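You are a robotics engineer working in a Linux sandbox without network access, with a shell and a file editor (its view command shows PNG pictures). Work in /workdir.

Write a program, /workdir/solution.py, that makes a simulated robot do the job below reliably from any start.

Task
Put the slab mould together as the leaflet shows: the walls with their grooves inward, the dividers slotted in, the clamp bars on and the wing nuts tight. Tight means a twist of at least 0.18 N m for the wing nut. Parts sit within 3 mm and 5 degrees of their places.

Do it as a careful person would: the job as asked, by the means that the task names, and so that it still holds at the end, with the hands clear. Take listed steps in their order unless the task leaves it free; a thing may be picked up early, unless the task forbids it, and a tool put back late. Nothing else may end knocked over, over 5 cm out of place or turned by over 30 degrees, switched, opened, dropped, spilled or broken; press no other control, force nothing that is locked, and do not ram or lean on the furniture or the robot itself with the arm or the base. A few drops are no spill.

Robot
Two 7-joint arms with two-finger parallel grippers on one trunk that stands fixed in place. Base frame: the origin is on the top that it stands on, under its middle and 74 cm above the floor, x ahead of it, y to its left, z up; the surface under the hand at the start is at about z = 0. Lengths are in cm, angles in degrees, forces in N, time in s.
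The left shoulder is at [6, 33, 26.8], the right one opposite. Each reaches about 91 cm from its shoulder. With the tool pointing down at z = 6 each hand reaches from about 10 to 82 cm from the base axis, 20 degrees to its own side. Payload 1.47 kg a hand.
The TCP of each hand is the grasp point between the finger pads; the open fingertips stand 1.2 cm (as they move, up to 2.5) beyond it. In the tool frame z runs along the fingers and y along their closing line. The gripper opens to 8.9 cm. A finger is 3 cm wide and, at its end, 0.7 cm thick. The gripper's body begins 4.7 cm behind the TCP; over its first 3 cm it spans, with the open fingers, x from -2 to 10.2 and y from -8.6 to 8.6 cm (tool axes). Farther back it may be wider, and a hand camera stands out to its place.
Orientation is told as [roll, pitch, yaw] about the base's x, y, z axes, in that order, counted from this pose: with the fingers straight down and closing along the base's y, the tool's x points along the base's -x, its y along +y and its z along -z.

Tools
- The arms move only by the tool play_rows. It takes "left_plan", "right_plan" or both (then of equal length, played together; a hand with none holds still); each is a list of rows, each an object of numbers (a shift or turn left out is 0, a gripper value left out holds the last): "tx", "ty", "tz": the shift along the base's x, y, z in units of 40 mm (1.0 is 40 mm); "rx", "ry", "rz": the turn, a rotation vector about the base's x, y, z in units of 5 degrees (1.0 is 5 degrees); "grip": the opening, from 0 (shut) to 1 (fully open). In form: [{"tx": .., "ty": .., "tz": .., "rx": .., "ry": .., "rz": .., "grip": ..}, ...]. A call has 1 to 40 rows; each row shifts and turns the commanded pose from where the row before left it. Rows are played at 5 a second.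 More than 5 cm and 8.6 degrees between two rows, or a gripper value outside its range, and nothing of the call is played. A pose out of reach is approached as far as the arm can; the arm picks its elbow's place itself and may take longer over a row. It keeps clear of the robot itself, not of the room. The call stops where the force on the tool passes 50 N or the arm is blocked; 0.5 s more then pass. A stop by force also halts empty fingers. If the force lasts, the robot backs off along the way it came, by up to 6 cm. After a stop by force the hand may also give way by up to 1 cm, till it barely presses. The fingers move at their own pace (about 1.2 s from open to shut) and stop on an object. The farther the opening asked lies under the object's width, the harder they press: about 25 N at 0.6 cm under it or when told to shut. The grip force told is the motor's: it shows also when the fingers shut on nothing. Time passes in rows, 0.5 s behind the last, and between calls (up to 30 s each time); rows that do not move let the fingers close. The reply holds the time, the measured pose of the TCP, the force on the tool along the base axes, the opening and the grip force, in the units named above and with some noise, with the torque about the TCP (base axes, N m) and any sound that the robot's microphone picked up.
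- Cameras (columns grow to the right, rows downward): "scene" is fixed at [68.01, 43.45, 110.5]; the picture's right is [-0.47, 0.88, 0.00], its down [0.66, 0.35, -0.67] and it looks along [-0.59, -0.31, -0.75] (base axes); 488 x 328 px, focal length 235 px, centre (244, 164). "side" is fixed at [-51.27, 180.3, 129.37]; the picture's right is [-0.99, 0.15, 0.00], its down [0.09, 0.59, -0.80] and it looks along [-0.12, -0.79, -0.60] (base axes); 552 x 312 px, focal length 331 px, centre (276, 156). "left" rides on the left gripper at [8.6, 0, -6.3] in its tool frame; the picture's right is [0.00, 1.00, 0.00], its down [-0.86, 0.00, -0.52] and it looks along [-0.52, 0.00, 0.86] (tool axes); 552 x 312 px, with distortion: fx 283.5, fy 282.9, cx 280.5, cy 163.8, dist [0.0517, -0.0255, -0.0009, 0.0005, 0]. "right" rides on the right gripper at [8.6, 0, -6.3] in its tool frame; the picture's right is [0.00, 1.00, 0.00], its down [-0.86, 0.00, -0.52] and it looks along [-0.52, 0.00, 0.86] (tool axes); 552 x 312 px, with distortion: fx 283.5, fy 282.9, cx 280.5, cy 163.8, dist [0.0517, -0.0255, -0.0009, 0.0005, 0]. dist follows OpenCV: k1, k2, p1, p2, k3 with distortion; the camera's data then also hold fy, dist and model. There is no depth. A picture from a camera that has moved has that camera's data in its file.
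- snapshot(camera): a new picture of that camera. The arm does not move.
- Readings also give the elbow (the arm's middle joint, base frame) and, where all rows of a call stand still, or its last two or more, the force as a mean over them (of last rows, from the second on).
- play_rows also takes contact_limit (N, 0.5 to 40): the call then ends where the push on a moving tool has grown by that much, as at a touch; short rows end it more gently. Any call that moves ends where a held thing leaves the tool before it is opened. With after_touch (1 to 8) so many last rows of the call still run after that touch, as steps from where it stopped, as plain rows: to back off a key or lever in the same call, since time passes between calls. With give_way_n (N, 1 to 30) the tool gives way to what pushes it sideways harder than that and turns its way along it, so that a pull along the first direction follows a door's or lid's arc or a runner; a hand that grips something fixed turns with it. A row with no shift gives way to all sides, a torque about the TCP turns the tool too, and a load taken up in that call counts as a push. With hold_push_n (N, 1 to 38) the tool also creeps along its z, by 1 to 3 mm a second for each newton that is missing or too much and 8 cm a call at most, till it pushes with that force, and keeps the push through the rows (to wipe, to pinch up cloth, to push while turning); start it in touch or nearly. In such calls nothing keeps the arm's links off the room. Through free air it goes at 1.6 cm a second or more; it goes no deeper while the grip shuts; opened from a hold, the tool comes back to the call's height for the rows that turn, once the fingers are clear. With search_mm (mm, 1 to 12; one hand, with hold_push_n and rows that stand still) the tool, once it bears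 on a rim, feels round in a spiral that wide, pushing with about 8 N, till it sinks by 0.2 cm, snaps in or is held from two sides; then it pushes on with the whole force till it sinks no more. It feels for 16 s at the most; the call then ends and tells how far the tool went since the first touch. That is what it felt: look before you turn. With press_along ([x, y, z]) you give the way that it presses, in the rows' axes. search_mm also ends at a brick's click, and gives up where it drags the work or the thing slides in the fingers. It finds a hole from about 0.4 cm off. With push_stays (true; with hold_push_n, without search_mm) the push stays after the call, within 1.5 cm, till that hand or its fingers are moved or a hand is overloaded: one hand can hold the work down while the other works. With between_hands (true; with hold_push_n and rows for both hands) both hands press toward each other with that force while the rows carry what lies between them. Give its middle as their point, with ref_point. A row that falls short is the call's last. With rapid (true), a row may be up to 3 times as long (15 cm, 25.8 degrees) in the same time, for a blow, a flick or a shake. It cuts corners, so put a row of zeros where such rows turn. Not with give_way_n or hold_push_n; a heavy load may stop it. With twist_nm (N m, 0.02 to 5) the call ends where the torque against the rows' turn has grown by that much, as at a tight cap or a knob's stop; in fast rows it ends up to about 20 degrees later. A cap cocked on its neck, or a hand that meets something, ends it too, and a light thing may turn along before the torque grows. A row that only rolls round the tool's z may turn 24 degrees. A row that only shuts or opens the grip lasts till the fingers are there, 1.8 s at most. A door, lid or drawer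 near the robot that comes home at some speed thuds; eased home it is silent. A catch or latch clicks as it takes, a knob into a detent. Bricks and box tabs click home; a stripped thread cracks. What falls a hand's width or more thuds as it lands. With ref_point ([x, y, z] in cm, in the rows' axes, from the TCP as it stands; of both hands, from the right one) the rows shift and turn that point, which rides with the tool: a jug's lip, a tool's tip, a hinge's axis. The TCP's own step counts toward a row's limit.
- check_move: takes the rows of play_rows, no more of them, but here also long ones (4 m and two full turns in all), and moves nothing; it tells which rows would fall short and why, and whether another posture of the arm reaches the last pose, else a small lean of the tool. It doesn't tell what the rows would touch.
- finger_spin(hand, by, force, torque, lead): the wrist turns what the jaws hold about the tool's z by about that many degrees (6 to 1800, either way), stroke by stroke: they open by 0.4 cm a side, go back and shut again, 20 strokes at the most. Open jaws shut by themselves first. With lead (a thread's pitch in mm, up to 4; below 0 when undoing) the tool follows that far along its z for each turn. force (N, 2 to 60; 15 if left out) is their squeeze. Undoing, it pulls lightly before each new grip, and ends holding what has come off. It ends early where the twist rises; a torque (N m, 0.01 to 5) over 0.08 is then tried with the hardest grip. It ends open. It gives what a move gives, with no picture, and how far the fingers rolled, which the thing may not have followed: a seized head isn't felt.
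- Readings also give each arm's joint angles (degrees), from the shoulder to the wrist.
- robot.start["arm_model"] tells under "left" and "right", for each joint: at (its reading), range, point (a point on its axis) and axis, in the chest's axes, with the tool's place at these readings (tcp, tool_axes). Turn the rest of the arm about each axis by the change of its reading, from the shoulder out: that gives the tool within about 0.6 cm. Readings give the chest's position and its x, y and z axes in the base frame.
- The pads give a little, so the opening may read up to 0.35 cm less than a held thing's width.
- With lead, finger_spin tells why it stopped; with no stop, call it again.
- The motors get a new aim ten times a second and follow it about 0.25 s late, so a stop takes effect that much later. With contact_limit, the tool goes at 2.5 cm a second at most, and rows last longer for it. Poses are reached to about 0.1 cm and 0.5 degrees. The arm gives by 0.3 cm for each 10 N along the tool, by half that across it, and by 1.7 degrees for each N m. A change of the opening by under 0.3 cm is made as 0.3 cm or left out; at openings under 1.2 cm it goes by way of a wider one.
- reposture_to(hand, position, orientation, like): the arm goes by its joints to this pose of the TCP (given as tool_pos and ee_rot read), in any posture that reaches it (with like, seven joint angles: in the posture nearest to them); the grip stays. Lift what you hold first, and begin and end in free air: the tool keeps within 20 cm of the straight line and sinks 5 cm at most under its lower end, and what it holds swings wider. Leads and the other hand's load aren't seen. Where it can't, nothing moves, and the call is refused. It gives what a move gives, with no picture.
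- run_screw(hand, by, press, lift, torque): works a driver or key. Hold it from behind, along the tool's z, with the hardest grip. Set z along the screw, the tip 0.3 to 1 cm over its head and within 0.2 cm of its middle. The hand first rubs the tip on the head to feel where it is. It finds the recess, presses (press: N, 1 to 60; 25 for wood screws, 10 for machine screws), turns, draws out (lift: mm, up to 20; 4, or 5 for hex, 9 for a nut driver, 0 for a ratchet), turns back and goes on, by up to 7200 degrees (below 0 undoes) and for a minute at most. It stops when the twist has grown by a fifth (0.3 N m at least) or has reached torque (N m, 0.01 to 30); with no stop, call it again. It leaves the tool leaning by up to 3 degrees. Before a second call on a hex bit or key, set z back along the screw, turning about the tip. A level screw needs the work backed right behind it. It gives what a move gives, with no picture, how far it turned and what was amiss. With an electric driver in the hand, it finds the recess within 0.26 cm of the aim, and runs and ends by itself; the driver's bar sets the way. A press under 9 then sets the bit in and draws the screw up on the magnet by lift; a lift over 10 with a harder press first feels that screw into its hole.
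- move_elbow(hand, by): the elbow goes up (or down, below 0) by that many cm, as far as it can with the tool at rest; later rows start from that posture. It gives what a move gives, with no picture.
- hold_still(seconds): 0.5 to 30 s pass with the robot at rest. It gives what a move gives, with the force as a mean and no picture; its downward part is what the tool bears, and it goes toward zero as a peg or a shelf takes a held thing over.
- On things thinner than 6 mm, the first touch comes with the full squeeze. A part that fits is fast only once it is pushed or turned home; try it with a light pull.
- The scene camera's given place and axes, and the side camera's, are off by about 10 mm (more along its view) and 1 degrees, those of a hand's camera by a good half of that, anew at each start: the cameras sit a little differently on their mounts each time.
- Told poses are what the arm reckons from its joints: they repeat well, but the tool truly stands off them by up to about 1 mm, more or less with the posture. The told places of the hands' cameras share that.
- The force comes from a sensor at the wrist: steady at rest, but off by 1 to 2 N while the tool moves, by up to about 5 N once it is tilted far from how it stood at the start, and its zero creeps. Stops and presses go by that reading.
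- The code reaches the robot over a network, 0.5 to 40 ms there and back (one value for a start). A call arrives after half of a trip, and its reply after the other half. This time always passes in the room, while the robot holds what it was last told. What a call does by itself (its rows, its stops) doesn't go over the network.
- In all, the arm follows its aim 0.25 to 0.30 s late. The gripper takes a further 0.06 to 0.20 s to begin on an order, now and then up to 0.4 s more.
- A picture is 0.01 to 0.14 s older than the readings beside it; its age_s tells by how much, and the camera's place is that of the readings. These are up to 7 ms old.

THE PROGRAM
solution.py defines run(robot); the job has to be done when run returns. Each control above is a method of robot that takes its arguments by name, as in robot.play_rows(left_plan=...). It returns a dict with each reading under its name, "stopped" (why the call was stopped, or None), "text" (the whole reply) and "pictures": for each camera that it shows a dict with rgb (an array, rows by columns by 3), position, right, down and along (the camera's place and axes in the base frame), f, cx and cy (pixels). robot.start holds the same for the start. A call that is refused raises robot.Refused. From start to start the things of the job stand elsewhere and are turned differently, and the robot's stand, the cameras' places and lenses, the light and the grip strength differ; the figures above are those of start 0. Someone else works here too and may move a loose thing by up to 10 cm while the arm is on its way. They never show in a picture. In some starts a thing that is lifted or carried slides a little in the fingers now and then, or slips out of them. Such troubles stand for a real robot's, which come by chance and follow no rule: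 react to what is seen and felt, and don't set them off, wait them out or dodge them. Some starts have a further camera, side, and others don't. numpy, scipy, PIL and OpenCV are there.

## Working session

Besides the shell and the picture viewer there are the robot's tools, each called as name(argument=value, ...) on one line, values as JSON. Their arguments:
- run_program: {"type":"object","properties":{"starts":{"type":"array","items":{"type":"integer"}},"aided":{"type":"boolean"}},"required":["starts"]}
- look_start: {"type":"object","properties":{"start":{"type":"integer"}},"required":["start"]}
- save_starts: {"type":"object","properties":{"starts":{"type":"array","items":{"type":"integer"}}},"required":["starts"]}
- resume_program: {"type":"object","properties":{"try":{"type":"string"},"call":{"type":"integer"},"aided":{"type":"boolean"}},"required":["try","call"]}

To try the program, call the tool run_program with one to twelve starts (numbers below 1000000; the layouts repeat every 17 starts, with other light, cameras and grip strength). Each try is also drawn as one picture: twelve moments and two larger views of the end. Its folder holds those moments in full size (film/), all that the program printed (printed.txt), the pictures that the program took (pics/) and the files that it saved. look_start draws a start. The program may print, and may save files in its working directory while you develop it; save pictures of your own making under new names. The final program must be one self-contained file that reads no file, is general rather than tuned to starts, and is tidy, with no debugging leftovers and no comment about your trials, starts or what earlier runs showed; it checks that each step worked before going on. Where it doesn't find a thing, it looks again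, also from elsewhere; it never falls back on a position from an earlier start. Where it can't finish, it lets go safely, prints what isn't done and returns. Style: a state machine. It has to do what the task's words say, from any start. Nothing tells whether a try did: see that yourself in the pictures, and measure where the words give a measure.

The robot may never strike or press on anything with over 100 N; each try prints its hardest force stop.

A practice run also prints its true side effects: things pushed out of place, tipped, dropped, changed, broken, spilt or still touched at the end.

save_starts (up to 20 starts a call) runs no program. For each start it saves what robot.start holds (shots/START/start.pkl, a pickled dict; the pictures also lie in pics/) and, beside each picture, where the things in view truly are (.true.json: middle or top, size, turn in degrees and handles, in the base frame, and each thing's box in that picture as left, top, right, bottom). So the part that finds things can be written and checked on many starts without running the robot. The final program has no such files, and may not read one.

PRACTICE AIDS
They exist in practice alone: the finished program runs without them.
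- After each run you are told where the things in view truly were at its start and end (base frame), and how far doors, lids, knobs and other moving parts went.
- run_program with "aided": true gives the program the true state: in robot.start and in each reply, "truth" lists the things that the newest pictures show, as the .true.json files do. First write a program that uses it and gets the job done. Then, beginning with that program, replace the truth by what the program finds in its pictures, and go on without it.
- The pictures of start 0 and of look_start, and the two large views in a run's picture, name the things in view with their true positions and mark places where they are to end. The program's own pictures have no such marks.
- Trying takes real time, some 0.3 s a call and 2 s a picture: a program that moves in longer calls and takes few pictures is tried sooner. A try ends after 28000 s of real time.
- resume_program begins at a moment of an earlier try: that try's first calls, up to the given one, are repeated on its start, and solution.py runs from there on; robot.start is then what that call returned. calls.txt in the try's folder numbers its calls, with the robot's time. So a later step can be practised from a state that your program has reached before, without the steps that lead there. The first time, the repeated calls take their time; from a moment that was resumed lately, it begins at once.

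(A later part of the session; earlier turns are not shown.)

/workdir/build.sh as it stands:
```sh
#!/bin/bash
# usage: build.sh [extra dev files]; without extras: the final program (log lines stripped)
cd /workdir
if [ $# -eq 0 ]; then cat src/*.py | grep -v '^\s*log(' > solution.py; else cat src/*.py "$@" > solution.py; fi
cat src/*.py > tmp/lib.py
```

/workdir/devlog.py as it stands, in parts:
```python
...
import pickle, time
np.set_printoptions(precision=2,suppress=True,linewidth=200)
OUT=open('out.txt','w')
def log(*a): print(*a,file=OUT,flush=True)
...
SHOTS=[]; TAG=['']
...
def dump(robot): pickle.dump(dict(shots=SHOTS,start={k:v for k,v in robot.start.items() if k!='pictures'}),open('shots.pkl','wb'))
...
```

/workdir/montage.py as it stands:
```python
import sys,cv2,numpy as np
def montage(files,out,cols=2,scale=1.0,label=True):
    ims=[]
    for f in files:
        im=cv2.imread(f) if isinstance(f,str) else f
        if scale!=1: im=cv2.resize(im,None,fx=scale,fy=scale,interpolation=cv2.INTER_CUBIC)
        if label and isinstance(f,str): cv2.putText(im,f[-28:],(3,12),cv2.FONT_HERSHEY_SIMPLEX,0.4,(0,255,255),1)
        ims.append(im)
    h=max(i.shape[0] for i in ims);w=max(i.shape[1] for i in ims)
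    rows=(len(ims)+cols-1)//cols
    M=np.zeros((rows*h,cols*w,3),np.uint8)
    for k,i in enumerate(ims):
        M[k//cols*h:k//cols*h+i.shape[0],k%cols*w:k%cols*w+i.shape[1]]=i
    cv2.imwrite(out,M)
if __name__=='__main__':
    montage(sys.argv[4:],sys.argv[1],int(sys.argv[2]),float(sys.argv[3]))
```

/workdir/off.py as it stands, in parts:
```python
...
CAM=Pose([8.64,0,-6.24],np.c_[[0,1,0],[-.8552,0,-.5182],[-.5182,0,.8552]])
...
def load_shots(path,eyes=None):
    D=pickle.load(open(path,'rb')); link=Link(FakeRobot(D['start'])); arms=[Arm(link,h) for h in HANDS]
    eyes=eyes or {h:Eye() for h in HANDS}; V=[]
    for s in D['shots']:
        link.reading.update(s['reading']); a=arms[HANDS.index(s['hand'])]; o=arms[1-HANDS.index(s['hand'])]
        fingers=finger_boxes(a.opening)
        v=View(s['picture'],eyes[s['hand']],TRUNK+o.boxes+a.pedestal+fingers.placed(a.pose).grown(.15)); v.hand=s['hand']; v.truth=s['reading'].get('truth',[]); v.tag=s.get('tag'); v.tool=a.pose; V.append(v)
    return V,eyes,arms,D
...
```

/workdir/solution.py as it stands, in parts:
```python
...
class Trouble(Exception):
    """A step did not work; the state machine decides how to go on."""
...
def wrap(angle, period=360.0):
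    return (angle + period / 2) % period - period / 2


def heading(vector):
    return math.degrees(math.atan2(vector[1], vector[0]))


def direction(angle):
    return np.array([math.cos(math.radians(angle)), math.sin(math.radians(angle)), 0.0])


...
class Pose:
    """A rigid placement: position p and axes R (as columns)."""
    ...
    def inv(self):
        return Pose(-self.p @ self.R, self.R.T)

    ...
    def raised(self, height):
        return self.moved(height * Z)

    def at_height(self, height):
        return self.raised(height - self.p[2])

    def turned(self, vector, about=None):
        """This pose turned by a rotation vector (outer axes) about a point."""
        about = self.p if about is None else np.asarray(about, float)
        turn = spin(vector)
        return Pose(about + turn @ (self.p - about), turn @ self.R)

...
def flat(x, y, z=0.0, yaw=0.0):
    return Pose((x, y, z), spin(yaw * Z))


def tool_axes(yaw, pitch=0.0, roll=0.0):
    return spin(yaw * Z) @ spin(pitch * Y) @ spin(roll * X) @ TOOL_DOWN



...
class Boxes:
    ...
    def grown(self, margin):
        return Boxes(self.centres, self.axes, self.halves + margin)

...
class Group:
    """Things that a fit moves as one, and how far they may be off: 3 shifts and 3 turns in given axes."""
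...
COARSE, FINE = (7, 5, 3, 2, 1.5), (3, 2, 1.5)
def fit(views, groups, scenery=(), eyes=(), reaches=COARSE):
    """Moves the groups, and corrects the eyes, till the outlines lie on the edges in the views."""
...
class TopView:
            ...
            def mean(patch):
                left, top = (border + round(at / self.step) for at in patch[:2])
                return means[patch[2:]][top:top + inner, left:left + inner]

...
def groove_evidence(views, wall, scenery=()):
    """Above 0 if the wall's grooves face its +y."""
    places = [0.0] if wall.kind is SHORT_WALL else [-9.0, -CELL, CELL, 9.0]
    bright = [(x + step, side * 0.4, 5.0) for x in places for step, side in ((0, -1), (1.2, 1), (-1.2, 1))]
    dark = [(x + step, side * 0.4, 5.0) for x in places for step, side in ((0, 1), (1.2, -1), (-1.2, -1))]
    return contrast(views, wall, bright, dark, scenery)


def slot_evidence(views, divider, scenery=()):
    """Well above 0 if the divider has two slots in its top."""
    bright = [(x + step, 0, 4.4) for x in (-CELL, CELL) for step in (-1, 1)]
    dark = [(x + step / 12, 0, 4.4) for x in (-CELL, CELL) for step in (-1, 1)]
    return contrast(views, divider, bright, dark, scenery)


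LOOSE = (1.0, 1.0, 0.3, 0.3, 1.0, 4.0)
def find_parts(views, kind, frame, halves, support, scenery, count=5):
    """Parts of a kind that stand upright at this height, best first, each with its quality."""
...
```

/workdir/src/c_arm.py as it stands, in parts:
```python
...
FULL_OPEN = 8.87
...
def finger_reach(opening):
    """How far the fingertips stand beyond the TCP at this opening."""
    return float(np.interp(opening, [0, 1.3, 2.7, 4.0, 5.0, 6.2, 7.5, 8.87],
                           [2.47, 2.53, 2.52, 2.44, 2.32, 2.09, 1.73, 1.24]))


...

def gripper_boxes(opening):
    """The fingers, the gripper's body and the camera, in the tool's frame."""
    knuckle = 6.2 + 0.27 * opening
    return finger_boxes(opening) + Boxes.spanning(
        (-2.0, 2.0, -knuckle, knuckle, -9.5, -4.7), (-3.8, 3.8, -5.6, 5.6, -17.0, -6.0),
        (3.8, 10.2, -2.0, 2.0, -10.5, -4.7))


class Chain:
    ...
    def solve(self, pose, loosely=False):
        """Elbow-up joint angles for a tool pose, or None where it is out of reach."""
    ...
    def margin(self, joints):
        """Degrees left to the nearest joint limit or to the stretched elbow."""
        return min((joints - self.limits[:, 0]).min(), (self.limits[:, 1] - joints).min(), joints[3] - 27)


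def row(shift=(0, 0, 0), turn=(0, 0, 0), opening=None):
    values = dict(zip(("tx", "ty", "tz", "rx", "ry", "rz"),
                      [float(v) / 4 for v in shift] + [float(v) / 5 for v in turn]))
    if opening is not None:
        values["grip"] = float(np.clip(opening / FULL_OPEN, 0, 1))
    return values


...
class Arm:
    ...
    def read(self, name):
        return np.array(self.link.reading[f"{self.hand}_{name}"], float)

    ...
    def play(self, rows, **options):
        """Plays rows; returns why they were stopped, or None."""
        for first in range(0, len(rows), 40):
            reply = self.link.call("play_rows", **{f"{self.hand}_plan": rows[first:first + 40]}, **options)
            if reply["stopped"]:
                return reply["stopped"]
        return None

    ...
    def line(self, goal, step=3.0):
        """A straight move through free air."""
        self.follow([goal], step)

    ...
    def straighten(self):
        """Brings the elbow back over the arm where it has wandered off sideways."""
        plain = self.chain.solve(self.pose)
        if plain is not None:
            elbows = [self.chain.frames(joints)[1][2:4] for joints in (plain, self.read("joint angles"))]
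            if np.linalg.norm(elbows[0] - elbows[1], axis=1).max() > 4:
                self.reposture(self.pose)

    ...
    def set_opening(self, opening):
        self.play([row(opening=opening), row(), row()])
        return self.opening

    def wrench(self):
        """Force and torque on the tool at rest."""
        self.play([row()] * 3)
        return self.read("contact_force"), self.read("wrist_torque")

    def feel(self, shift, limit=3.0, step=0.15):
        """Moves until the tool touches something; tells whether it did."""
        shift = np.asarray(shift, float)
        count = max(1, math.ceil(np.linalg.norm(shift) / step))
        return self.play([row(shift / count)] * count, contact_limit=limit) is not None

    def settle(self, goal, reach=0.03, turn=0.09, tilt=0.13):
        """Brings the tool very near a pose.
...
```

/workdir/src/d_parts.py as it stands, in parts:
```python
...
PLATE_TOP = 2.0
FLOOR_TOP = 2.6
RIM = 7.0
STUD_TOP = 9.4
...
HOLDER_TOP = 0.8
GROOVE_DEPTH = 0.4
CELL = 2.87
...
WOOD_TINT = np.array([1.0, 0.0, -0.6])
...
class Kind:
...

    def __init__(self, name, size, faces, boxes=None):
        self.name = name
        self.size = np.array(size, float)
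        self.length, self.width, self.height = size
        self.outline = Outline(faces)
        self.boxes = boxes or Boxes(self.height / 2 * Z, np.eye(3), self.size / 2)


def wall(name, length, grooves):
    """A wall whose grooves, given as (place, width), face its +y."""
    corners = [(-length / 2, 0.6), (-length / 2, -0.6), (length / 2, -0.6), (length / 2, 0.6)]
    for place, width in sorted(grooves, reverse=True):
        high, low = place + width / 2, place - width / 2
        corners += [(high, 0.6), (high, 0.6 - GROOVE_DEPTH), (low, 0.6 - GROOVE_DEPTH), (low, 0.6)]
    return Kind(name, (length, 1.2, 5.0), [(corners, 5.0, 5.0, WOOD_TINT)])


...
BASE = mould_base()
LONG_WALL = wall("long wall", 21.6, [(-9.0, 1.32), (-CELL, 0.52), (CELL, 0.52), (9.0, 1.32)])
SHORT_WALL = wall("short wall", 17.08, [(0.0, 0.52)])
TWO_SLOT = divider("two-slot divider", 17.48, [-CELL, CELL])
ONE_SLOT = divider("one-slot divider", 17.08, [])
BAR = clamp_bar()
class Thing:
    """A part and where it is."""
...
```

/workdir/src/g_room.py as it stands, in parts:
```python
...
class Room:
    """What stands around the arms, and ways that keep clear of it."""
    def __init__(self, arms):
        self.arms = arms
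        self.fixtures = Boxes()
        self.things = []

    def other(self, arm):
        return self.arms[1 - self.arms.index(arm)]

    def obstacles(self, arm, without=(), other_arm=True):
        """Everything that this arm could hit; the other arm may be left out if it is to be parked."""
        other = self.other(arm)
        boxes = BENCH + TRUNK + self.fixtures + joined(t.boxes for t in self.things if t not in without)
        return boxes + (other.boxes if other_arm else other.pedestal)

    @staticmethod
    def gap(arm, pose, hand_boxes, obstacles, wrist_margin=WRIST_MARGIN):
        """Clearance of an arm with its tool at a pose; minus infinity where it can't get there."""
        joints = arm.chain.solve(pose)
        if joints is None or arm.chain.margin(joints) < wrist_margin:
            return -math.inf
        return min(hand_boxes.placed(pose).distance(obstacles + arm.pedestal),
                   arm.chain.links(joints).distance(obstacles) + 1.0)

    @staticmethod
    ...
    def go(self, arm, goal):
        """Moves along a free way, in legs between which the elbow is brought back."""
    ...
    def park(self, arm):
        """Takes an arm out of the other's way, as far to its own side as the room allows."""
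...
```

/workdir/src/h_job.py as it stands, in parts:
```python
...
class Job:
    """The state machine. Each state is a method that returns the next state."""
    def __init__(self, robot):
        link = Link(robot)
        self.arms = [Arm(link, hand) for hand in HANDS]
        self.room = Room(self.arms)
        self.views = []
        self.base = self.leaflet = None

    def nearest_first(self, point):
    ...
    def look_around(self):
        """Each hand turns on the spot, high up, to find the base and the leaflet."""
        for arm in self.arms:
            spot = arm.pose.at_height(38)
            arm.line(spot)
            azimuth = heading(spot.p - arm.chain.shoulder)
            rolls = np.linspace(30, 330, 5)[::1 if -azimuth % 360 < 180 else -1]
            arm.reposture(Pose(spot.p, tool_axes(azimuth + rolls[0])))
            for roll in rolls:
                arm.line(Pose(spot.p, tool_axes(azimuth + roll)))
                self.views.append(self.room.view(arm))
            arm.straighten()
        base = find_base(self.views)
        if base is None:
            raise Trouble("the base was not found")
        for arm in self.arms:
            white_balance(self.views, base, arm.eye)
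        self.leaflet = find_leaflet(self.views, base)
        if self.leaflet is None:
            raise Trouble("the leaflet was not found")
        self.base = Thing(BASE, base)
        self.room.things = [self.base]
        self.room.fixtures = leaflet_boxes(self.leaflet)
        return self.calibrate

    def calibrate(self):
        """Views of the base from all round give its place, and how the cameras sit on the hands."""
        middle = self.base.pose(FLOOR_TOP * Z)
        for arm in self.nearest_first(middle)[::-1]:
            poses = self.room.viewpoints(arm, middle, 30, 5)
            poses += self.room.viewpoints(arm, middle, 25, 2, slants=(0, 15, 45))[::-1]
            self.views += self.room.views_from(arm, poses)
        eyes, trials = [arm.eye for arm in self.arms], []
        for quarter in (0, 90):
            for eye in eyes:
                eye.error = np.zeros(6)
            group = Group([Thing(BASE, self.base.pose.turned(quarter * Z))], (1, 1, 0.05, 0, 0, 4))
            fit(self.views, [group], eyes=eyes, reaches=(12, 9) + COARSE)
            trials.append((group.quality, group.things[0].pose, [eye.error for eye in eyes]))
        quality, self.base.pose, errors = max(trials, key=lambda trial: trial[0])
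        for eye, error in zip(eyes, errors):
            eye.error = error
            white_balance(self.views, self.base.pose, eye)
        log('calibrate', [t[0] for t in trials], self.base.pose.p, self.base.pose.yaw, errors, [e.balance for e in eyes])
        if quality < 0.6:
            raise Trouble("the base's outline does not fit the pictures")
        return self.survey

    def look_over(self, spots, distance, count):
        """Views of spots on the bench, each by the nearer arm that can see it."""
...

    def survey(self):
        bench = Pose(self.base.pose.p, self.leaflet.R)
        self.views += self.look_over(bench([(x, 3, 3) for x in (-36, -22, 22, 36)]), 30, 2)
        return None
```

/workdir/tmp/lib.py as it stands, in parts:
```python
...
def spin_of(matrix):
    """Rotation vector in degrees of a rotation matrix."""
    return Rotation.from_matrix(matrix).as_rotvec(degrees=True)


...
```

```bash
cd /workdir; python - <<'E'
def sub(f,a,b,n=1):
    s=open(f).read(); assert a in s,(f,a); open(f,'w').write(s.replace(a,b) if n==0 else s.replace(a,b,n))
sub('src/d_parts.py','''    def __init__(self, name, size, faces, boxes=None):
        self.name = name
''','''    def __init__(self, name, size, faces, boxes=None, grooves=()):
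        self.name, self.grooves = name, grooves
''')
sub('src/d_parts.py','''[(corners, 5.0, 5.0, WOOD_TINT)])''','''[(corners, 5.0, 5.0, WOOD_TINT)],
                grooves=[(place, 0.6 - GROOVE_DEPTH, 0.0) for place, _ in grooves])''')
sub('src/c_arm.py','''def gripper_boxes(opening):
    """The fingers, the gripper's body and the camera, in the tool's frame."""''','''def gripper_boxes(opening, body_margin=0.0):
    """The fingers, the gripper's body and the camera, in the tool's frame."""''')
sub('src/c_arm.py','''(3.8, 10.2, -2.0, 2.0, -10.5, -4.7))''','''(3.8, 10.2, -2.0, 2.0, -10.5, -4.7)).grown(body_margin)''')
E
cat > src/fa_mould.py <<'E'


# ---------------------------------------------------------------- the mould

class Place:
    """Where a part belongs on the base. From the entry height down, it has only a fine play."""

    def __init__(self, kind, pose, entry, outward=(0, 0, 0)):
        self.kind, self.pose, self.entry = kind, pose, entry
        self.outward = np.array(outward, float)
        self.thing = None

    @property
    def turns(self):
        return (0,) if self.kind.grooves else (0, 180)


def leaflet_steps():
    """The places of the parts, step by step as the leaflet shows them."""
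    return [[Place(LONG_WALL, flat(0, 8.8 * side, PLATE_TOP, 90 + 90 * side), PLATE_TOP + 0.8, side * Y)
             for side in (1, -1)],
            [Place(SHORT_WALL, flat(9.0 * side, 0, PLATE_TOP, 90 * side), RIM, side * X) for side in (1, -1)],
            [Place(TWO_SLOT, flat(0, 0, FLOOR_TOP), RIM)],
            [Place(ONE_SLOT, flat(CELL * side, 0, FLOOR_TOP, 90), RIM) for side in (1, -1)],
            [Place(BAR, flat(9.0 * side, 0, RIM, 90), STUD_TOP) for side in (1, -1)]]


class Mould:
    """The base and the parts that have been put on it."""

    def __init__(self, pose):
        self.base = Thing(BASE, pose)
        self.steps = leaflet_steps()

    @property
    def places(self):
        return [place for step in self.steps for place in step]

    @property
    def things(self):
        return [self.base] + [place.thing for place in self.places if place.thing]

    def open_places(self):
        """The empty places of the first step that isn't done."""
        return next(filter(None, ([place for place in step if not place.thing] for step in self.steps)), [])

    def target(self, place, turn=0):
        """The pose for a part, lined up with the grooves that take its ends."""
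        pose = self.base.pose @ place.pose.turned(turn * Z)
        grooves = [thing.pose(groove) for thing in self.things for groove in thing.kind.grooves]
        ends = pose(np.outer((-0.5, 0.5), place.kind.length * X))
        near = [groove for end in ends for groove in grooves if np.linalg.norm((groove - end)[:2]) < 0.5]
        if len(near) != 2:
            return pose
        return flat(*np.mean(near, 0)[:2], pose.p[2], heading(near[1] - near[0]))

    def measure(self, views, scenery, reaches=COARSE):
        """Fits the mould to new views, first as a whole and then part by part."""
        things = self.things
        before = [thing.pose.raised(-self.base.pose.p[2]) for thing in things]
        for thing, pose in zip(things, before):
            thing.pose = pose
        whole = Group(things, (1, 1, 0.1, 0, 0, 3))
        fit(views, [whole], scenery, reaches=reaches)
        log('  mould q %.2f n %d' % (whole.quality, whole.seen), whole.total[[0, 1, 2, 5]], whole.spread[[0, 1, 2, 5]])
        if whole.quality < 0.5:
            for thing, pose in zip(things, before):
                thing.pose = pose
            raise Trouble("the mould is not where it was")
        singles = [Group([thing], (0.05, 0.05, 0, 0, 0, 0.2)) for thing in things]
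        fit(views, singles, scenery, reaches=(2, 1.5))
        log('   singles', [(g.things[0].kind.name[:5], round(g.quality, 2), g.seen, g.total[[0, 1, 5]].round(3).tolist()) for g in singles])
E
cat > src/ga_grips.py <<'E'


# ---------------------------------------------------------------- grips

class Grip:
    """A way to hold a part: the tool's pose in the part's frame, the width held and the opening before."""

    def __init__(self, pose, width, opening, cost):
        self.pose, self.width, self.opening, self.cost = pose, width, opening, cost


def top_grips(kind, offsets, pitches):
    """Grips from above on the long faces, off the middle toward the camera so that it sees the part's end."""
    grips = []
    for yaw, offset, pitch in itertools.product((0, 180), offsets, pitches):
        R = tool_axes(yaw, pitch)
        height = max(kind.height - 2.7, 0.2 + 1.5 * abs(R[2, 0]))
        tip = height * Z - offset * direction(yaw)
        cost = abs(pitch) / 8 + (pitch < 0) + abs(offset - offsets[0]) / 3
        grips.append(Grip(Pose(tip - finger_reach(kind.width) * R[:, 2], R), kind.width, kind.width + 1.5, cost))
    return grips


SEATING_GRIPS = {kind: top_grips(kind, offsets, (0, 12, -12, 24)) for kind, offsets in (
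    (LONG_WALL, (1.6, 4.0)), (SHORT_WALL, (1.5, 4.0)), (TWO_SLOT, (1.5, 4.0)), (ONE_SLOT, (2.4, 4.5)), (BAR, (4.6,)))}
E
python - <<'E'
s=open('/workdir/src/h_job.py').read()
a=s.index('    def survey(self):')
s=s[:a]+'''    def survey(self):
        """Finds the walls, the dividers and the bars beside the base."""
        bench = Pose(self.mould.base.pose.p, self.leaflet.R)
        self.views += self.look_over(bench([(x, 3, 3) for x in (-36, -22, 22, 36)]), 30, 2)
        for kind, count in ((LONG_WALL, 2), (SHORT_WALL, 2), (ONE_SLOT, 3), (BAR, 2)):
            for score, quality, thing in find_parts(self.views, kind, bench, (56, 28), HOLDER_TOP, self.mould.things, count):
                if kind.grooves and groove_evidence(self.views, thing) < 0:
                    thing.pose = thing.pose.turned(180 * Z)
                if kind is ONE_SLOT and slot_evidence(self.views, thing) > 0.2:
                    thing.kind = TWO_SLOT
                self.loose.append(thing)
                log('  found', thing.kind.name, '%.2f %.2f' % (score, quality), thing.pose.p, round(thing.pose.yaw, 1))
        eyes = [arm.eye for arm in self.arms]
        groups = [Group([self.mould.base], (1, 1, 0.05, 0, 0, 4))] + [Group([thing], LOOSE) for thing in self.loose]
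        fit(self.views, groups, eyes=eyes, reaches=(5,) + FINE)
        log('  eyes', [e.error for e in eyes], [round(g.quality, 2) for g in groups])
        return self.choose

    def choose(self):
        """Chooses the next part, its place, the hand and the grip."""
        places = self.mould.open_places()
        if not places:
            return None
        kind, options = places[0].kind, []
        for arm, grip in itertools.product(self.arms, SEATING_GRIPS[kind]):
            picks = [(self.room.effort(arm, thing.pose @ grip.pose, grip, thing), thing)
                     for thing in self.loose if thing.kind is kind]
            puts = [(self.room.effort(arm, self.mould.target(place, turn) @ grip.pose, grip), place, turn)
                    for place in places for turn in place.turns]
            options += [(grip.cost + pick + put, arm, grip, thing, place, turn)
                        for pick, thing in picks for put, place, turn in puts]
        effort, self.arm, self.grip, self.thing, self.place, self.turn = min(options, key=lambda each: each[0])
        log('  choose', kind.name, effort, self.arm.hand, self.grip.pose.p, self.grip.cost, self.thing.pose.p, self.place.pose.p, self.turn)
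        if effort == math.inf:
            raise Trouble(f"no hand can bring the {kind.name} to its place")
        return self.pick_up

    def pick_up(self):
        arm, thing, grip = self.arm, self.thing, self.grip
        self.room.park(self.room.other(arm))
        arm.set_opening(grip.opening)
        self.room.go(arm, (thing.pose @ grip.pose).raised(7))
        arm.straighten()
        group = Group([thing], (1, 1, 0.03, 0, 0, 3))
        fit([self.room.view(arm)], [group], self.room.things)
        log('  before pick q %.2f n %d' % (group.quality, group.seen), group.total, group.spread)
        if group.quality < 0.5:
            raise Trouble(f"the {thing.kind.name} is not where it was")
        goal = thing.pose @ grip.pose
        arm.line(goal.raised(3.5))
        if arm.feel(goal.p - arm.pose.p, step=0.4):
            raise Trouble(f"the fingers met something at the {thing.kind.name}")
        if abs(arm.shut() - grip.width + 0.1) > 0.3:
            raise Trouble(f"the fingers missed the {thing.kind.name}")
        log('  gripped', arm.opening, arm.wrench(), arm.pose.gap(goal))
        arm.take(thing)
        self.loose.remove(thing)
        self.measure_held(self.room.view(arm))
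        if arm.feel(2 * Z, limit=10, step=0.4):
            raise Trouble(f"the {thing.kind.name} did not come free")
        arm.line(goal.raised(7))
        log('  lifted', arm.opening, arm.wrench())
        self.measure_held(self.room.view(arm))
        return self.line_up

    def measure_held(self, view):
        arm = self.arm
        tool = arm.pose
        free = Thing(arm.held.kind, tool @ arm.held.pose)
        group = Group([free], (1, 0.1, 0.5, 0, 4, 0.3), Pose(tool.p, free.pose.R))
        fit([view], [group])
        log('  held free q %.2f n %d' % (group.quality, group.seen), group.total, group.spread)
        thing = Thing(arm.held.kind, tool @ arm.held.pose)
        group = Group([thing], (1, 0.1, 0, 0, 0, 0.3), Pose(tool.p, thing.pose.R))
        fit([view], [group])
        log('  held tight q %.2f' % group.quality, group.total)
        arm.held.pose = tool.inv() @ thing.pose
        return thing

    def aim(self, height):
        """The tool's pose that holds the part over its place, with its foot at this height."""
        return self.mould.target(self.place, self.turn).at_height(height + self.mould.base.pose.p[2]) @ self.arm.held.pose.inv()

    def line_up(self):
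        arm = self.arm
        self.room.go(arm, self.aim(STUD_TOP + 2.5))
        arm.straighten()
        for look in range(3):
            view = self.room.view(arm)
            held = self.measure_held(view)
            self.mould.measure([view], self.room.things + [held])
            goal = self.aim(self.place.entry + 0.5)
            log('  line up', look, arm.pose.gap(goal))
            if look == 0:
                arm.line(goal.at_height(arm.pose.p[2]))
                if arm.feel(goal.p - arm.pose.p, step=0.4):
                    raise Trouble(f"the {held.kind.name} met something over its place")
            arm.settle(goal)
        return self.seat

    def seat(self):
        arm, place = self.arm, self.place
        goal = self.aim(place.pose.p[2])
        frame = goal @ arm.held.pose
        zero = arm.wrench()
        for dx, dy, dyaw in SEARCH:
            aim = frame @ flat(dx, dy, 0, dyaw) @ arm.held.pose.inv()
            if dx or dy or dyaw:
                arm.settle(aim.at_height(arm.pose.p[2] + 0.25))
            err = frame.local((arm.pose @ arm.held.pose).p), wrap((arm.pose @ arm.held.pose).yaw - frame.yaw)
            stopped = arm.feel((goal.p[2] - 0.3 - arm.pose.p[2]) * Z)
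            at_stop = arm.read('contact_force') - zero[0], arm.read('wrist_torque') - zero[1]
            force, torque = arm.wrench()
            left = arm.pose.p[2] - goal.p[2]
            log('  peck', err, 'left %.2f' % left, stopped, 'F', at_stop[0] @ frame.R, (force - zero[0]) @ frame.R, 'T', at_stop[1] @ frame.R, (torque - zero[1]) @ frame.R)
            if left < 0.25:
                return self.let_go
        raise Trouble(f"the {place.kind.name} did not go in")

    def let_go(self):
        arm, place = self.arm, self.place
        self.measure_held(self.room.view(arm))
        if place.outward.any():
            arm.feel(0.25 * self.mould.base.pose.R @ place.outward, limit=2.0, step=0.05)
            log('  outward', arm.wrench(), arm.pose.gap(self.aim(place.pose.p[2])))
        thing = Thing(place.kind, self.mould.target(place, self.turn))
        arm.set_opening(self.grip.opening)
        arm.held = None
        arm.line(arm.pose.raised(9))
        arm.set_opening(FULL_OPEN)
        place.thing = thing
        views = [self.room.view(arm)]
        self.mould.measure(views, self.room.things)
        for each in self.mould.places:
            if each.thing:
                local = self.mould.base.pose.inv() @ each.thing.pose
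                log('    ', each.kind.name, local.p - each.pose.p, round(wrap(local.yaw - each.pose.yaw, 180), 2))
        return self.choose


SEARCH = [(0, 0, 0)] + [(r * math.cos(a), r * math.sin(a), 0) for r in (0.06, 0.12, 0.18) for a in np.arange(8) * 3 * math.pi / 4]
'''
s=s.replace('''        self.room = Room(self.arms)
        self.views = []
        self.base = self.leaflet = None
''','''        self.room = Room(self.arms)
        self.views, self.loose = [], self.room.loose
        self.mould = self.leaflet = None
''').replace('''        self.base = Thing(BASE, base)
        self.room.things = [self.base]
''','''        self.mould = self.room.mould = Mould(base)
''').replace('self.base.pose','self.mould.base.pose')
open('/workdir/src/h_job.py','w').write(s)
def sub(f,a,b,n=1):
    s=open(f).read(); assert a in s,(f,a); open(f,'w').write(s.replace(a,b) if n==0 else s.replace(a,b,n))
sub('/workdir/src/g_room.py','''        self.things = []

''','''        self.mould, self.loose = None, []

    @property
    def things(self):
        return (self.mould.things if self.mould else []) + self.loose

''')
sub('/workdir/src/g_room.py','''    @staticmethod
    def within_reach''','''    def effort(self, arm, pose, grip, thing=None):
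        """How awkward it is to come down to a pose with the fingers open; infinite where it can't be done."""
        hand, obstacles = gripper_boxes(grip.opening, 0.7), self.obstacles(arm, [thing], other_arm=False)
        if min(self.gap(arm, pose.raised(height), hand, obstacles) for height in (0, 7)) < 0.1:
            return math.inf
        joints = arm.chain.solve(pose)
        cramped = max(0, 3 - self.gap(arm, pose.raised(7), hand, obstacles))
        return max(0, 30 - arm.chain.margin(joints)) / 6 + cramped / 2 + abs(joints[3] - 120) / 60

    @staticmethod
    def within_reach''')
sub('/workdir/src/c_arm.py','''    def wrench(self):''','''    def shut(self):
        """Shuts the fingers; returns the width of what they hold."""
        self.play([row(opening=0)] + [row()] * 3)
        return self.opening

    def take(self, thing):
        """Notes a thing as held; the pads have centred it and turned it square to them."""
        pose = self.pose.inv() @ thing.pose
        side = max(np.r_[pose.R.T, -pose.R.T], key=lambda axis: axis[1])
        pose = pose.turned(np.degrees(np.cross(side, Y)), about=np.zeros(3))
        self.held = Thing(thing.kind, Pose(pose.p * [1, 0, 1], pose.R))

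    def wrench(self):''')
E
cat > exp5.py <<'E'

def run(robot):
    job=Job(robot); state=job.look_around; t0=time.time()
    try:
        while state:
            TAG[0]=state.__name__; log('==',state.__name__,round(time.time()-t0),job.arms[0].link.reading['clock'],len(SHOTS)); state=state()
        log('end',round(time.time()-t0),len(SHOTS))
    finally: dump(robot)
E
sed -i 's/precision=2/precision=3/' devlog.py; ./build.sh devlog.py exp5.py; python -c "import ast;ast.parse(open('solution.py').read())"; ls src
```

```text
a_head.py
b_boxes.py
c_arm.py
d_parts.py
e_camera.py
f_find.py
fa_mould.py
g_room.py
ga_grips.py
h_job.py
```

run_program(starts=[0], aided=true)

```text
start 0: the program crashed; ended at 524 s after 341 calls; force stops 0; side effects: slab side1 is still touched; picture: runs/013_start0/film.png
truly, at the start (base frame, cm): slab mould base middle [28.8, -4.2, 4.7], turned 179.0 degrees; long wall middle [35.9, 20.0, 3.3], turned -180.0 degrees; short wall middle [35.9, 30.0, 3.3], turned -180.0 degrees; one-slot divider middle [35.9, -23.9, 3.0], turned -180.0 degrees; clamp bar middle [32.9, -32.4, 1.4], turned -180.0 degrees; long wall middle [35.9, 15.0, 3.3], turned -180.0 degrees; short wall middle [35.9, 25.0, 3.3], turned -180.0 degrees; one-slot divider middle [35.9, -27.6, 3.0], turned -180.0 degrees; clamp bar middle [32.9, -37.6, 1.4], turned -180.0 degrees; two-slot divider middle [35.9, -20.2, 3.0], turned -180.0 degrees; wing nut middle [45.4, 34.6, 0.6], turned 52.0 degrees; wing nut middle [44.7, 7.8, 0.6], turned -144.0 degrees; wing nut middle [36.7, 36.7, 0.6], turned 69.0 degrees; parts holder middle [32.9, -29.2, 1.0], turned -90.0 degrees; leaflet middle [58.6, -2.1, 13.3], turned -90.0 degrees; parts holder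 middle [32.9, 22.5, 1.0], turned -90.0 degrees
truly, at the end (base frame, cm): slab mould base middle [28.8, -4.2, 4.7], turned 179.0 degrees; long wall middle [35.9, 20.0, 3.3], turned -180.0 degrees; short wall middle [35.9, 30.0, 3.3], turned -180.0 degrees; one-slot divider middle [35.9, -23.9, 3.0], turned -180.0 degrees; clamp bar middle [32.9, -32.4, 1.4], turned -180.0 degrees; long wall middle [29.3, 4.7, 5.2], turned 179.0 degrees; short wall middle [35.9, 25.0, 3.3], turned -180.0 degrees; one-slot divider middle [35.9, -27.6, 3.0], turned -180.0 degrees; clamp bar middle [32.9, -37.6, 1.4], turned -180.0 degrees; two-slot divider middle [35.9, -20.2, 3.0], turned -180.0 degrees; wing nut middle [45.4, 34.6, 0.6], turned 52.0 degrees; wing nut middle [44.7, 7.8, 0.6], turned -144.0 degrees; wing nut middle [36.7, 36.7, 0.6], turned 69.0 degrees; parts holder middle [32.9, 22.5, 1.0], turned -90.0 degrees; leaflet middle [58.6, -2.1, 13.3], turned -90.0 degrees; parts holder middle [32.9, -29.2, 1.0], turned -90.0 degrees
Traceback (most recent call last):
  File "solution.py", line 1379, in run
    TAG[0]=state.__name__; log('==',state.__name__,round(time.time()-t0),job.arms[0].link.reading['clock'],len(SHOTS)); state=state()
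                                                                                                                              ~~~~~^^
  File "solution.py", line 1321, in seat
    raise Trouble(f"the {place.kind.name} did not go in")
<run_path>.Trouble: the long wall did not go in
```

```bash
cd /workdir; cut -c1-260 runs/013_start0/out.txt
```

```text
== look_around 0 0.0 0
   reposture left [  61.3  -23.4  -22.1  112.9   -8.6   89.  -139. ]
   reposture left [-22.4 -30.   39.2 112.   18.5  92.1 131.3]
   reposture right [  80.2  -31.4  -43.7  110.8  -21.2   92.7 -140.1]
   reposture right [-30.6 -26.1  36.7 110.9  15.5  90.7 134.7]
== calibrate 22 34.9 10
   reposture right [  7.6 -28.5 -27.  115.2 -12.3  90.3  93.1]
   reposture right [-37.  -34.2 -27.6 118.4 -15.2  92.5  27.3]
   TROUBLE no free way was found for the left hand
   reposture left [ 42.4 -78.8 -31.9 140.5 -37.  119.6  78.1]
   reposture right [-62.5 -34.6  26.8 125.7  14.8  86.4  45.7]
   reposture right [-10.5 -38.4  31.3 126.3  18.8  88.1 102.5]
calibrate [0.25709710292619015, 0.9734243931408211] [28.776 -4.214 -0.05 ] 179.19850870348148 [array([ 0.095,  0.205, -0.302,  0.185, -0.015,  0.078]), array([-0.014,  0.143,  0.413, -0.638,  0.266,  0.582])] [array([1.047, 0.986, 0.97 ], dtype=float32), array
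== survey 88 139.2 24
   reposture right [ 37.2 -29.2 -34.9 119.8 -29.5  94.5  69.4]
   reposture right [-29.8 -36.8 -32.3 124.9 -20.   89.1  26.8]
   reposture left [ 13.5 -32.8  15.  146.6   8.8  65.3  -8. ]
   reposture left [ 29.7 -31.7 -15.4 126.3  -8.   84.5 -41.1]
   reposture left [-25.4 -32.5 -18.5 126.5 -10.1  84.5  -7.2]
   reposture right [-59.2 -37.4  20.1 129.1  12.1  86.6  28.6]
  found long wall 0.79 0.82 [35.933 19.978  0.774] -180.0
  found long wall 0.66 0.81 [35.926 14.97   0.777] -180.0
  found short wall 0.80 0.97 [35.932 29.989  0.773] 179.9
  found short wall 0.75 0.98 [35.934 24.99   0.777] 180.0
  found one-slot divider 0.60 0.94 [ 35.938 -27.677   0.759] 0.0
  found two-slot divider 0.59 0.96 [ 35.992 -20.277   0.756] 0.0
  found one-slot divider 0.56 1.00 [ 35.868 -23.978   0.76 ] 0.0
  found clamp bar 0.70 0.94 [ 32.952 -32.509   0.76 ] 0.1
  found clamp bar 0.57 0.93 [ 32.942 -37.696   0.752] 0.1
  eyes [array([ 0.107,  0.222, -0.265,  0.229, -0.029,  0.073]), array([-0.021,  0.146,  0.442, -0.634,  0.271,  0.586])] [0.97, 1.0, 1.0, 1.0, 1.0, 0.96, 0.96, 1.0, 1.0, 0.93]
== choose 152 226.2 32
  choose long wall 0.4826997009792533 right [ 1.6   -0.     4.825] 0.0 [35.924 14.985  0.751] [ 0.  -8.8  2. ] 0
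== pick_up 153 226.2 32
  before pick q 1.00 n 223 [-0.008  0.008  0.036  0.     0.    -0.005] [0.009 0.002 0.014 0.    0.    0.021]
  gripped 1.19 (array([ 0. , -0.1,  0.5]), array([ 0.08, -0.04,  0.01])) (array([0.   , 0.032, 0.041]), array([-0.143, -0.028,  0.007]))
  held free q 0.96 n 80 [ 0.033  0.052 -0.025 -0.     0.385  0.133] [0.008 0.005 0.022 0.    0.292 0.045]
  held tight q 0.96 [ 0.053  0.051 -0.    -0.     0.     0.136]
  lifted 1.19 (array([-0.1, -0.3, -0.7]), array([0.05, 0.  , 0.01]))
  held free q 1.00 n 80 [-0.048  0.002  0.019 -0.     0.807 -0.006] [0.008 0.005 0.012 0.    0.234 0.045]
  held tight q 0.99 [-0.027  0.003 -0.     0.     0.    -0.018]
== line_up 178 262.4 35
  held free q 0.73 n 81 [-0.032  0.024 -0.009  0.     1.187  0.059] [0.016 0.006 0.017 0.    0.518 0.055]
  held tight q 0.69 [ 0.009  0.026 -0.     0.     0.     0.012]
  mould q 0.98 n 403 [-0.145  0.022 -0.138 -0.183] [0.01  0.005 0.007 0.036]
   singles [('base', 0.98, 403, [0.0, -0.0, -0.002])]
  line up 0 (array([ 0.067,  0.009, -8.653]), array([ 0.202,  0.124, -0.112]))
  held free q 0.96 n 80 [-0.008 -0.037 -0.007 -0.     0.331  0.064] [0.009 0.005 0.023 0.    0.325 0.045]
  held tight q 0.93 [ 0.005 -0.035 -0.    -0.     0.     0.049]
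  mould q 0.98 n 49 [-0.065 -0.027 -0.036  0.198] [0.99  0.006 0.013 0.111]
   singles [('base', 0.98, 49, [0.0, -0.001, 0.003])]
  line up 1 (array([ 0.025, -0.004,  0.178]), array([ 0.099, -0.074,  0.139]))
  held free q 0.96 n 80 [-0.002  0.025 -0.022 -0.     0.377  0.034] [0.009 0.005 0.018 0.    0.297 0.044]
  held tight q 0.90 [ 0.017  0.026 -0.    -0.     0.     0.025]
  mould q 0.87 n 55 [-0.072  0.034 -0.051 -0.029] [0.992 0.005 0.013 0.117]
   singles [('base', 0.87, 55, [-0.0, -0.0, -0.006])]
  line up 2 (array([ 0.08 , -0.032, -0.057]), array([-0.001, -0.072, -0.121]))
== seat 213 302.2 38
  peck (array([-0.011, -0.018,  1.28 ]), -0.07932632186506794) left 0.65 True F [ 0.101 -0.099  0.3  ] [ 0.003 -0.2    0.3  ] T [0.01 0.01 0.  ] [0.03 0.01 0.  ]
  peck (array([ 0.039, -0.019,  0.9  ]), -0.0792774495969013) left 0.40 True F [-0.003  0.2    1.4  ] [0.397 0.206 2.   ] T [-0.001  0.06  -0.03 ] [-0.013  0.21  -0.   ]
  peck (array([-0.035,  0.019,  0.615]), 0.020673326243837664) left 0.37 True F [0.591 0.608 1.6  ] [0.093 0.501 1.7  ] T [-0.009 -0.09   0.05 ] [ 0.02  0.03 -0.01]
  peck (array([ 0.005, -0.041,  0.582]), -0.07922877955451213) left 0.36 True F [ 0.403 -0.194  0.4  ] [0.091 0.601 1.5  ] T [0.009 0.07  0.02 ] [0.038 0.121 0.03 ]
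  peck (array([0.025, 0.022, 0.585]), -0.07932667375615665) left 0.37 True F [0.096 0.301 1.1  ] [0.399 0.106 1.1  ] T [-0.051  0.079  0.02 ] [-0.012  0.12  -0.   ]
  peck (array([-0.055,  0.011,  0.595]), -0.07932667375615665) left 0.35 True F [0.199 0.103 1.3  ] [0.3   0.004 1.2  ] T [-0.031  0.09   0.02 ] [0.029 0.1   0.01 ]
  peck (array([ 0.066, -0.027,  0.585]), -0.07932667375615665) left 0.33 True F [0.297 0.204 1.3  ] [0.393 0.506 1.   ] T [-0.012  0.11  -0.   ] [0.019 0.07  0.02 ]
  peck (array([0.015, 0.032, 0.595]), -0.07932667375615665) left 0.35 True F [0.291 0.604 1.5  ] [-0.103  0.199  0.9  ] T [-0.019 -0.06   0.02 ] [-0.031  0.04   0.01 ]
  peck (array([-0.034, -0.039,  0.605]), -0.07932667375615665) left 0.36 True F [0.091 0.601 1.5  ] [-0.304  0.296  1.   ] T [ 0.   -0.   -0.01] [ 0.002 -0.13   0.04 ]
  peck (array([ 0.126, -0.026,  0.595]), -0.07932667375615665) left 0.32 True F [0.199 0.103 1.3  ] [0.294 0.404 1.4  ] T [ 0.   -0.01  0.02] [-0.019 -0.05   0.04 ]
  peck (array([-0.057,  0.079,  0.552]), -0.07927703416058307) left 0.34 True F [0.397 0.206 1.2  ] [-0.299 -0.104  1.   ] T [-0.012  0.11  -0.   ] [-0.04   0.029  0.05 ]
  peck (array([-0.001, -0.118,  0.658]), 0.22072206441811204) left 0.36 True F [0.779 1.511 2.   ] [-0.138  2.698  1.6  ] T [-0.02 -0.03  0.1 ] [0.059 0.081 0.07 ]
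  peck (array([0.085, 0.077, 0.605]), 0.020770455087614437) left 0.34 True F [-0.006  0.4    1.4  ] [-0.103  0.199  1.2  ] T [-0.051  0.089  0.01 ] [-0.041  0.079  0.01 ]
  peck (array([-0.104, -0.005,  0.585]), 0.020770455087614437) left 0.32 True F [0.393 0.506 2.2  ] [-0.097 -0.201  1.   ] T [ 0.011 -0.05   0.04 ] [ 0.04  -0.009  0.   ]
  peck (array([ 0.1  , -0.062,  0.591]), 0.02077079820611516) left 0.33 True F [-0.004  0.3    0.9  ] [ 0.101 -0.099  1.1  ] T [0.019 0.06  0.08 ] [0.049 0.071 0.07 ]
  peck (array([0.042, 0.121, 0.542]), -0.07927703416058307) left 0.31 True F [0.099 0.101 1.8  ] [0.3   0.004 1.8  ] T [-0.01 -0.01  0.01] [ 0.04  -0.009  0.01 ]
  peck (array([-0.073, -0.059,  0.505]), 0.12081808267109295) left 0.41 True F [-0.111  0.798  0.3  ] [-0.636  2.491  1.   ] T [0.04  0.031 0.06 ] [0.099 0.051 0.07 ]
  peck (array([0.179, 0.006, 0.71 ]), -0.07937581844956298) left 0.26 True F [ 0.501 -0.093  1.3  ] [0.5   0.007 1.1  ] T [ 0.03 -0.03  0.05] [ 0.019  0.05  -0.   ]
  peck (array([-0.106,  0.127,  0.455]), -0.07922954491237988) left 0.31 True F [0.397 0.206 1.9  ] [0.296 0.304 1.5  ] T [-0.029 -0.1    0.02 ] [-0.031  0.1    0.01 ]
  peck (array([-0.035, -0.141,  0.596]), -0.0792263601963441) left 0.59 True F [0.594 0.409 1.5  ] [-0.238  2.697  2.3  ] T [0.049 0.061 0.09 ] [0.139 0.102 0.24 ]
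  peck (array([0.127, 0.12 , 0.81 ]), 0.02072255040309301) left 0.44 True F [0.898 0.113 0.8  ] [1.1   0.016 0.9  ] T [-0.001  0.05  -0.   ] [ 0.038  0.111 -0.02 ]
  peck (array([-0.182, -0.025,  0.668]), 0.02072206441812341) left 0.49 True F [0.499 0.107 1.5  ] [0.399 0.106 1.4  ] T [-0.012  0.16   0.01 ] [-0.022  0.13   0.01 ]
  peck (array([ 0.129, -0.11 ,  0.748]), 0.02072206441812341) left 0.50 True F [0.2   0.003 0.8  ] [0.1   0.001 0.8  ] T [-0.    0.01  0.02] [-0.01 -0.    0.02]
  peck (array([0.005, 0.168, 0.698]), 0.02072206441812341) left 0.38 True F [-0.074 -1.801  0.2  ] [-0.09  -0.701  1.4  ] T [-0.05   0.029 -0.05 ] [-0.04   0.009 -0.02 ]
  peck (array([-0.149, -0.139,  0.62 ]), -0.17927744959689562) left 0.61 True F [0.291 0.604 1.   ] [0.491 0.607 1.1  ] T [0.009 0.07  0.04 ] [0.01 0.01 0.05]
   TROUBLE the long wall did not go in
```

```bash
cd /workdir; python - <<'E'
exec(open('off.py').read())
V,eyes,arms,D=load_shots('runs/013_start0/shots.pkl')
montage([V[i].rgb[...,::-1].copy() for i in (32,33,34,35,36,37)],'tmp/m1.png',3,1.2)
for v in V[32:]:
    c=v.tool.inv()@v.told; print(c.p,spin_of(c.R@CAM.R.T))
E
```

```text
[ 8.641 -0.04  -6.295] [-0.015  0.042 -0.034]
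[ 8.63  -0.038 -6.27 ] [0.028 0.064 0.008]
[ 8.621 -0.038 -6.295] [ 0.062 -0.005  0.014]
[ 8.63  -0.073 -6.255] [ 0.016 -0.066  0.005]
[ 8.632 -0.046 -6.285] [-0.007  0.016 -0.012]
[ 8.641 -0.076 -6.265] [ 0.018  0.03  -0.052]
```

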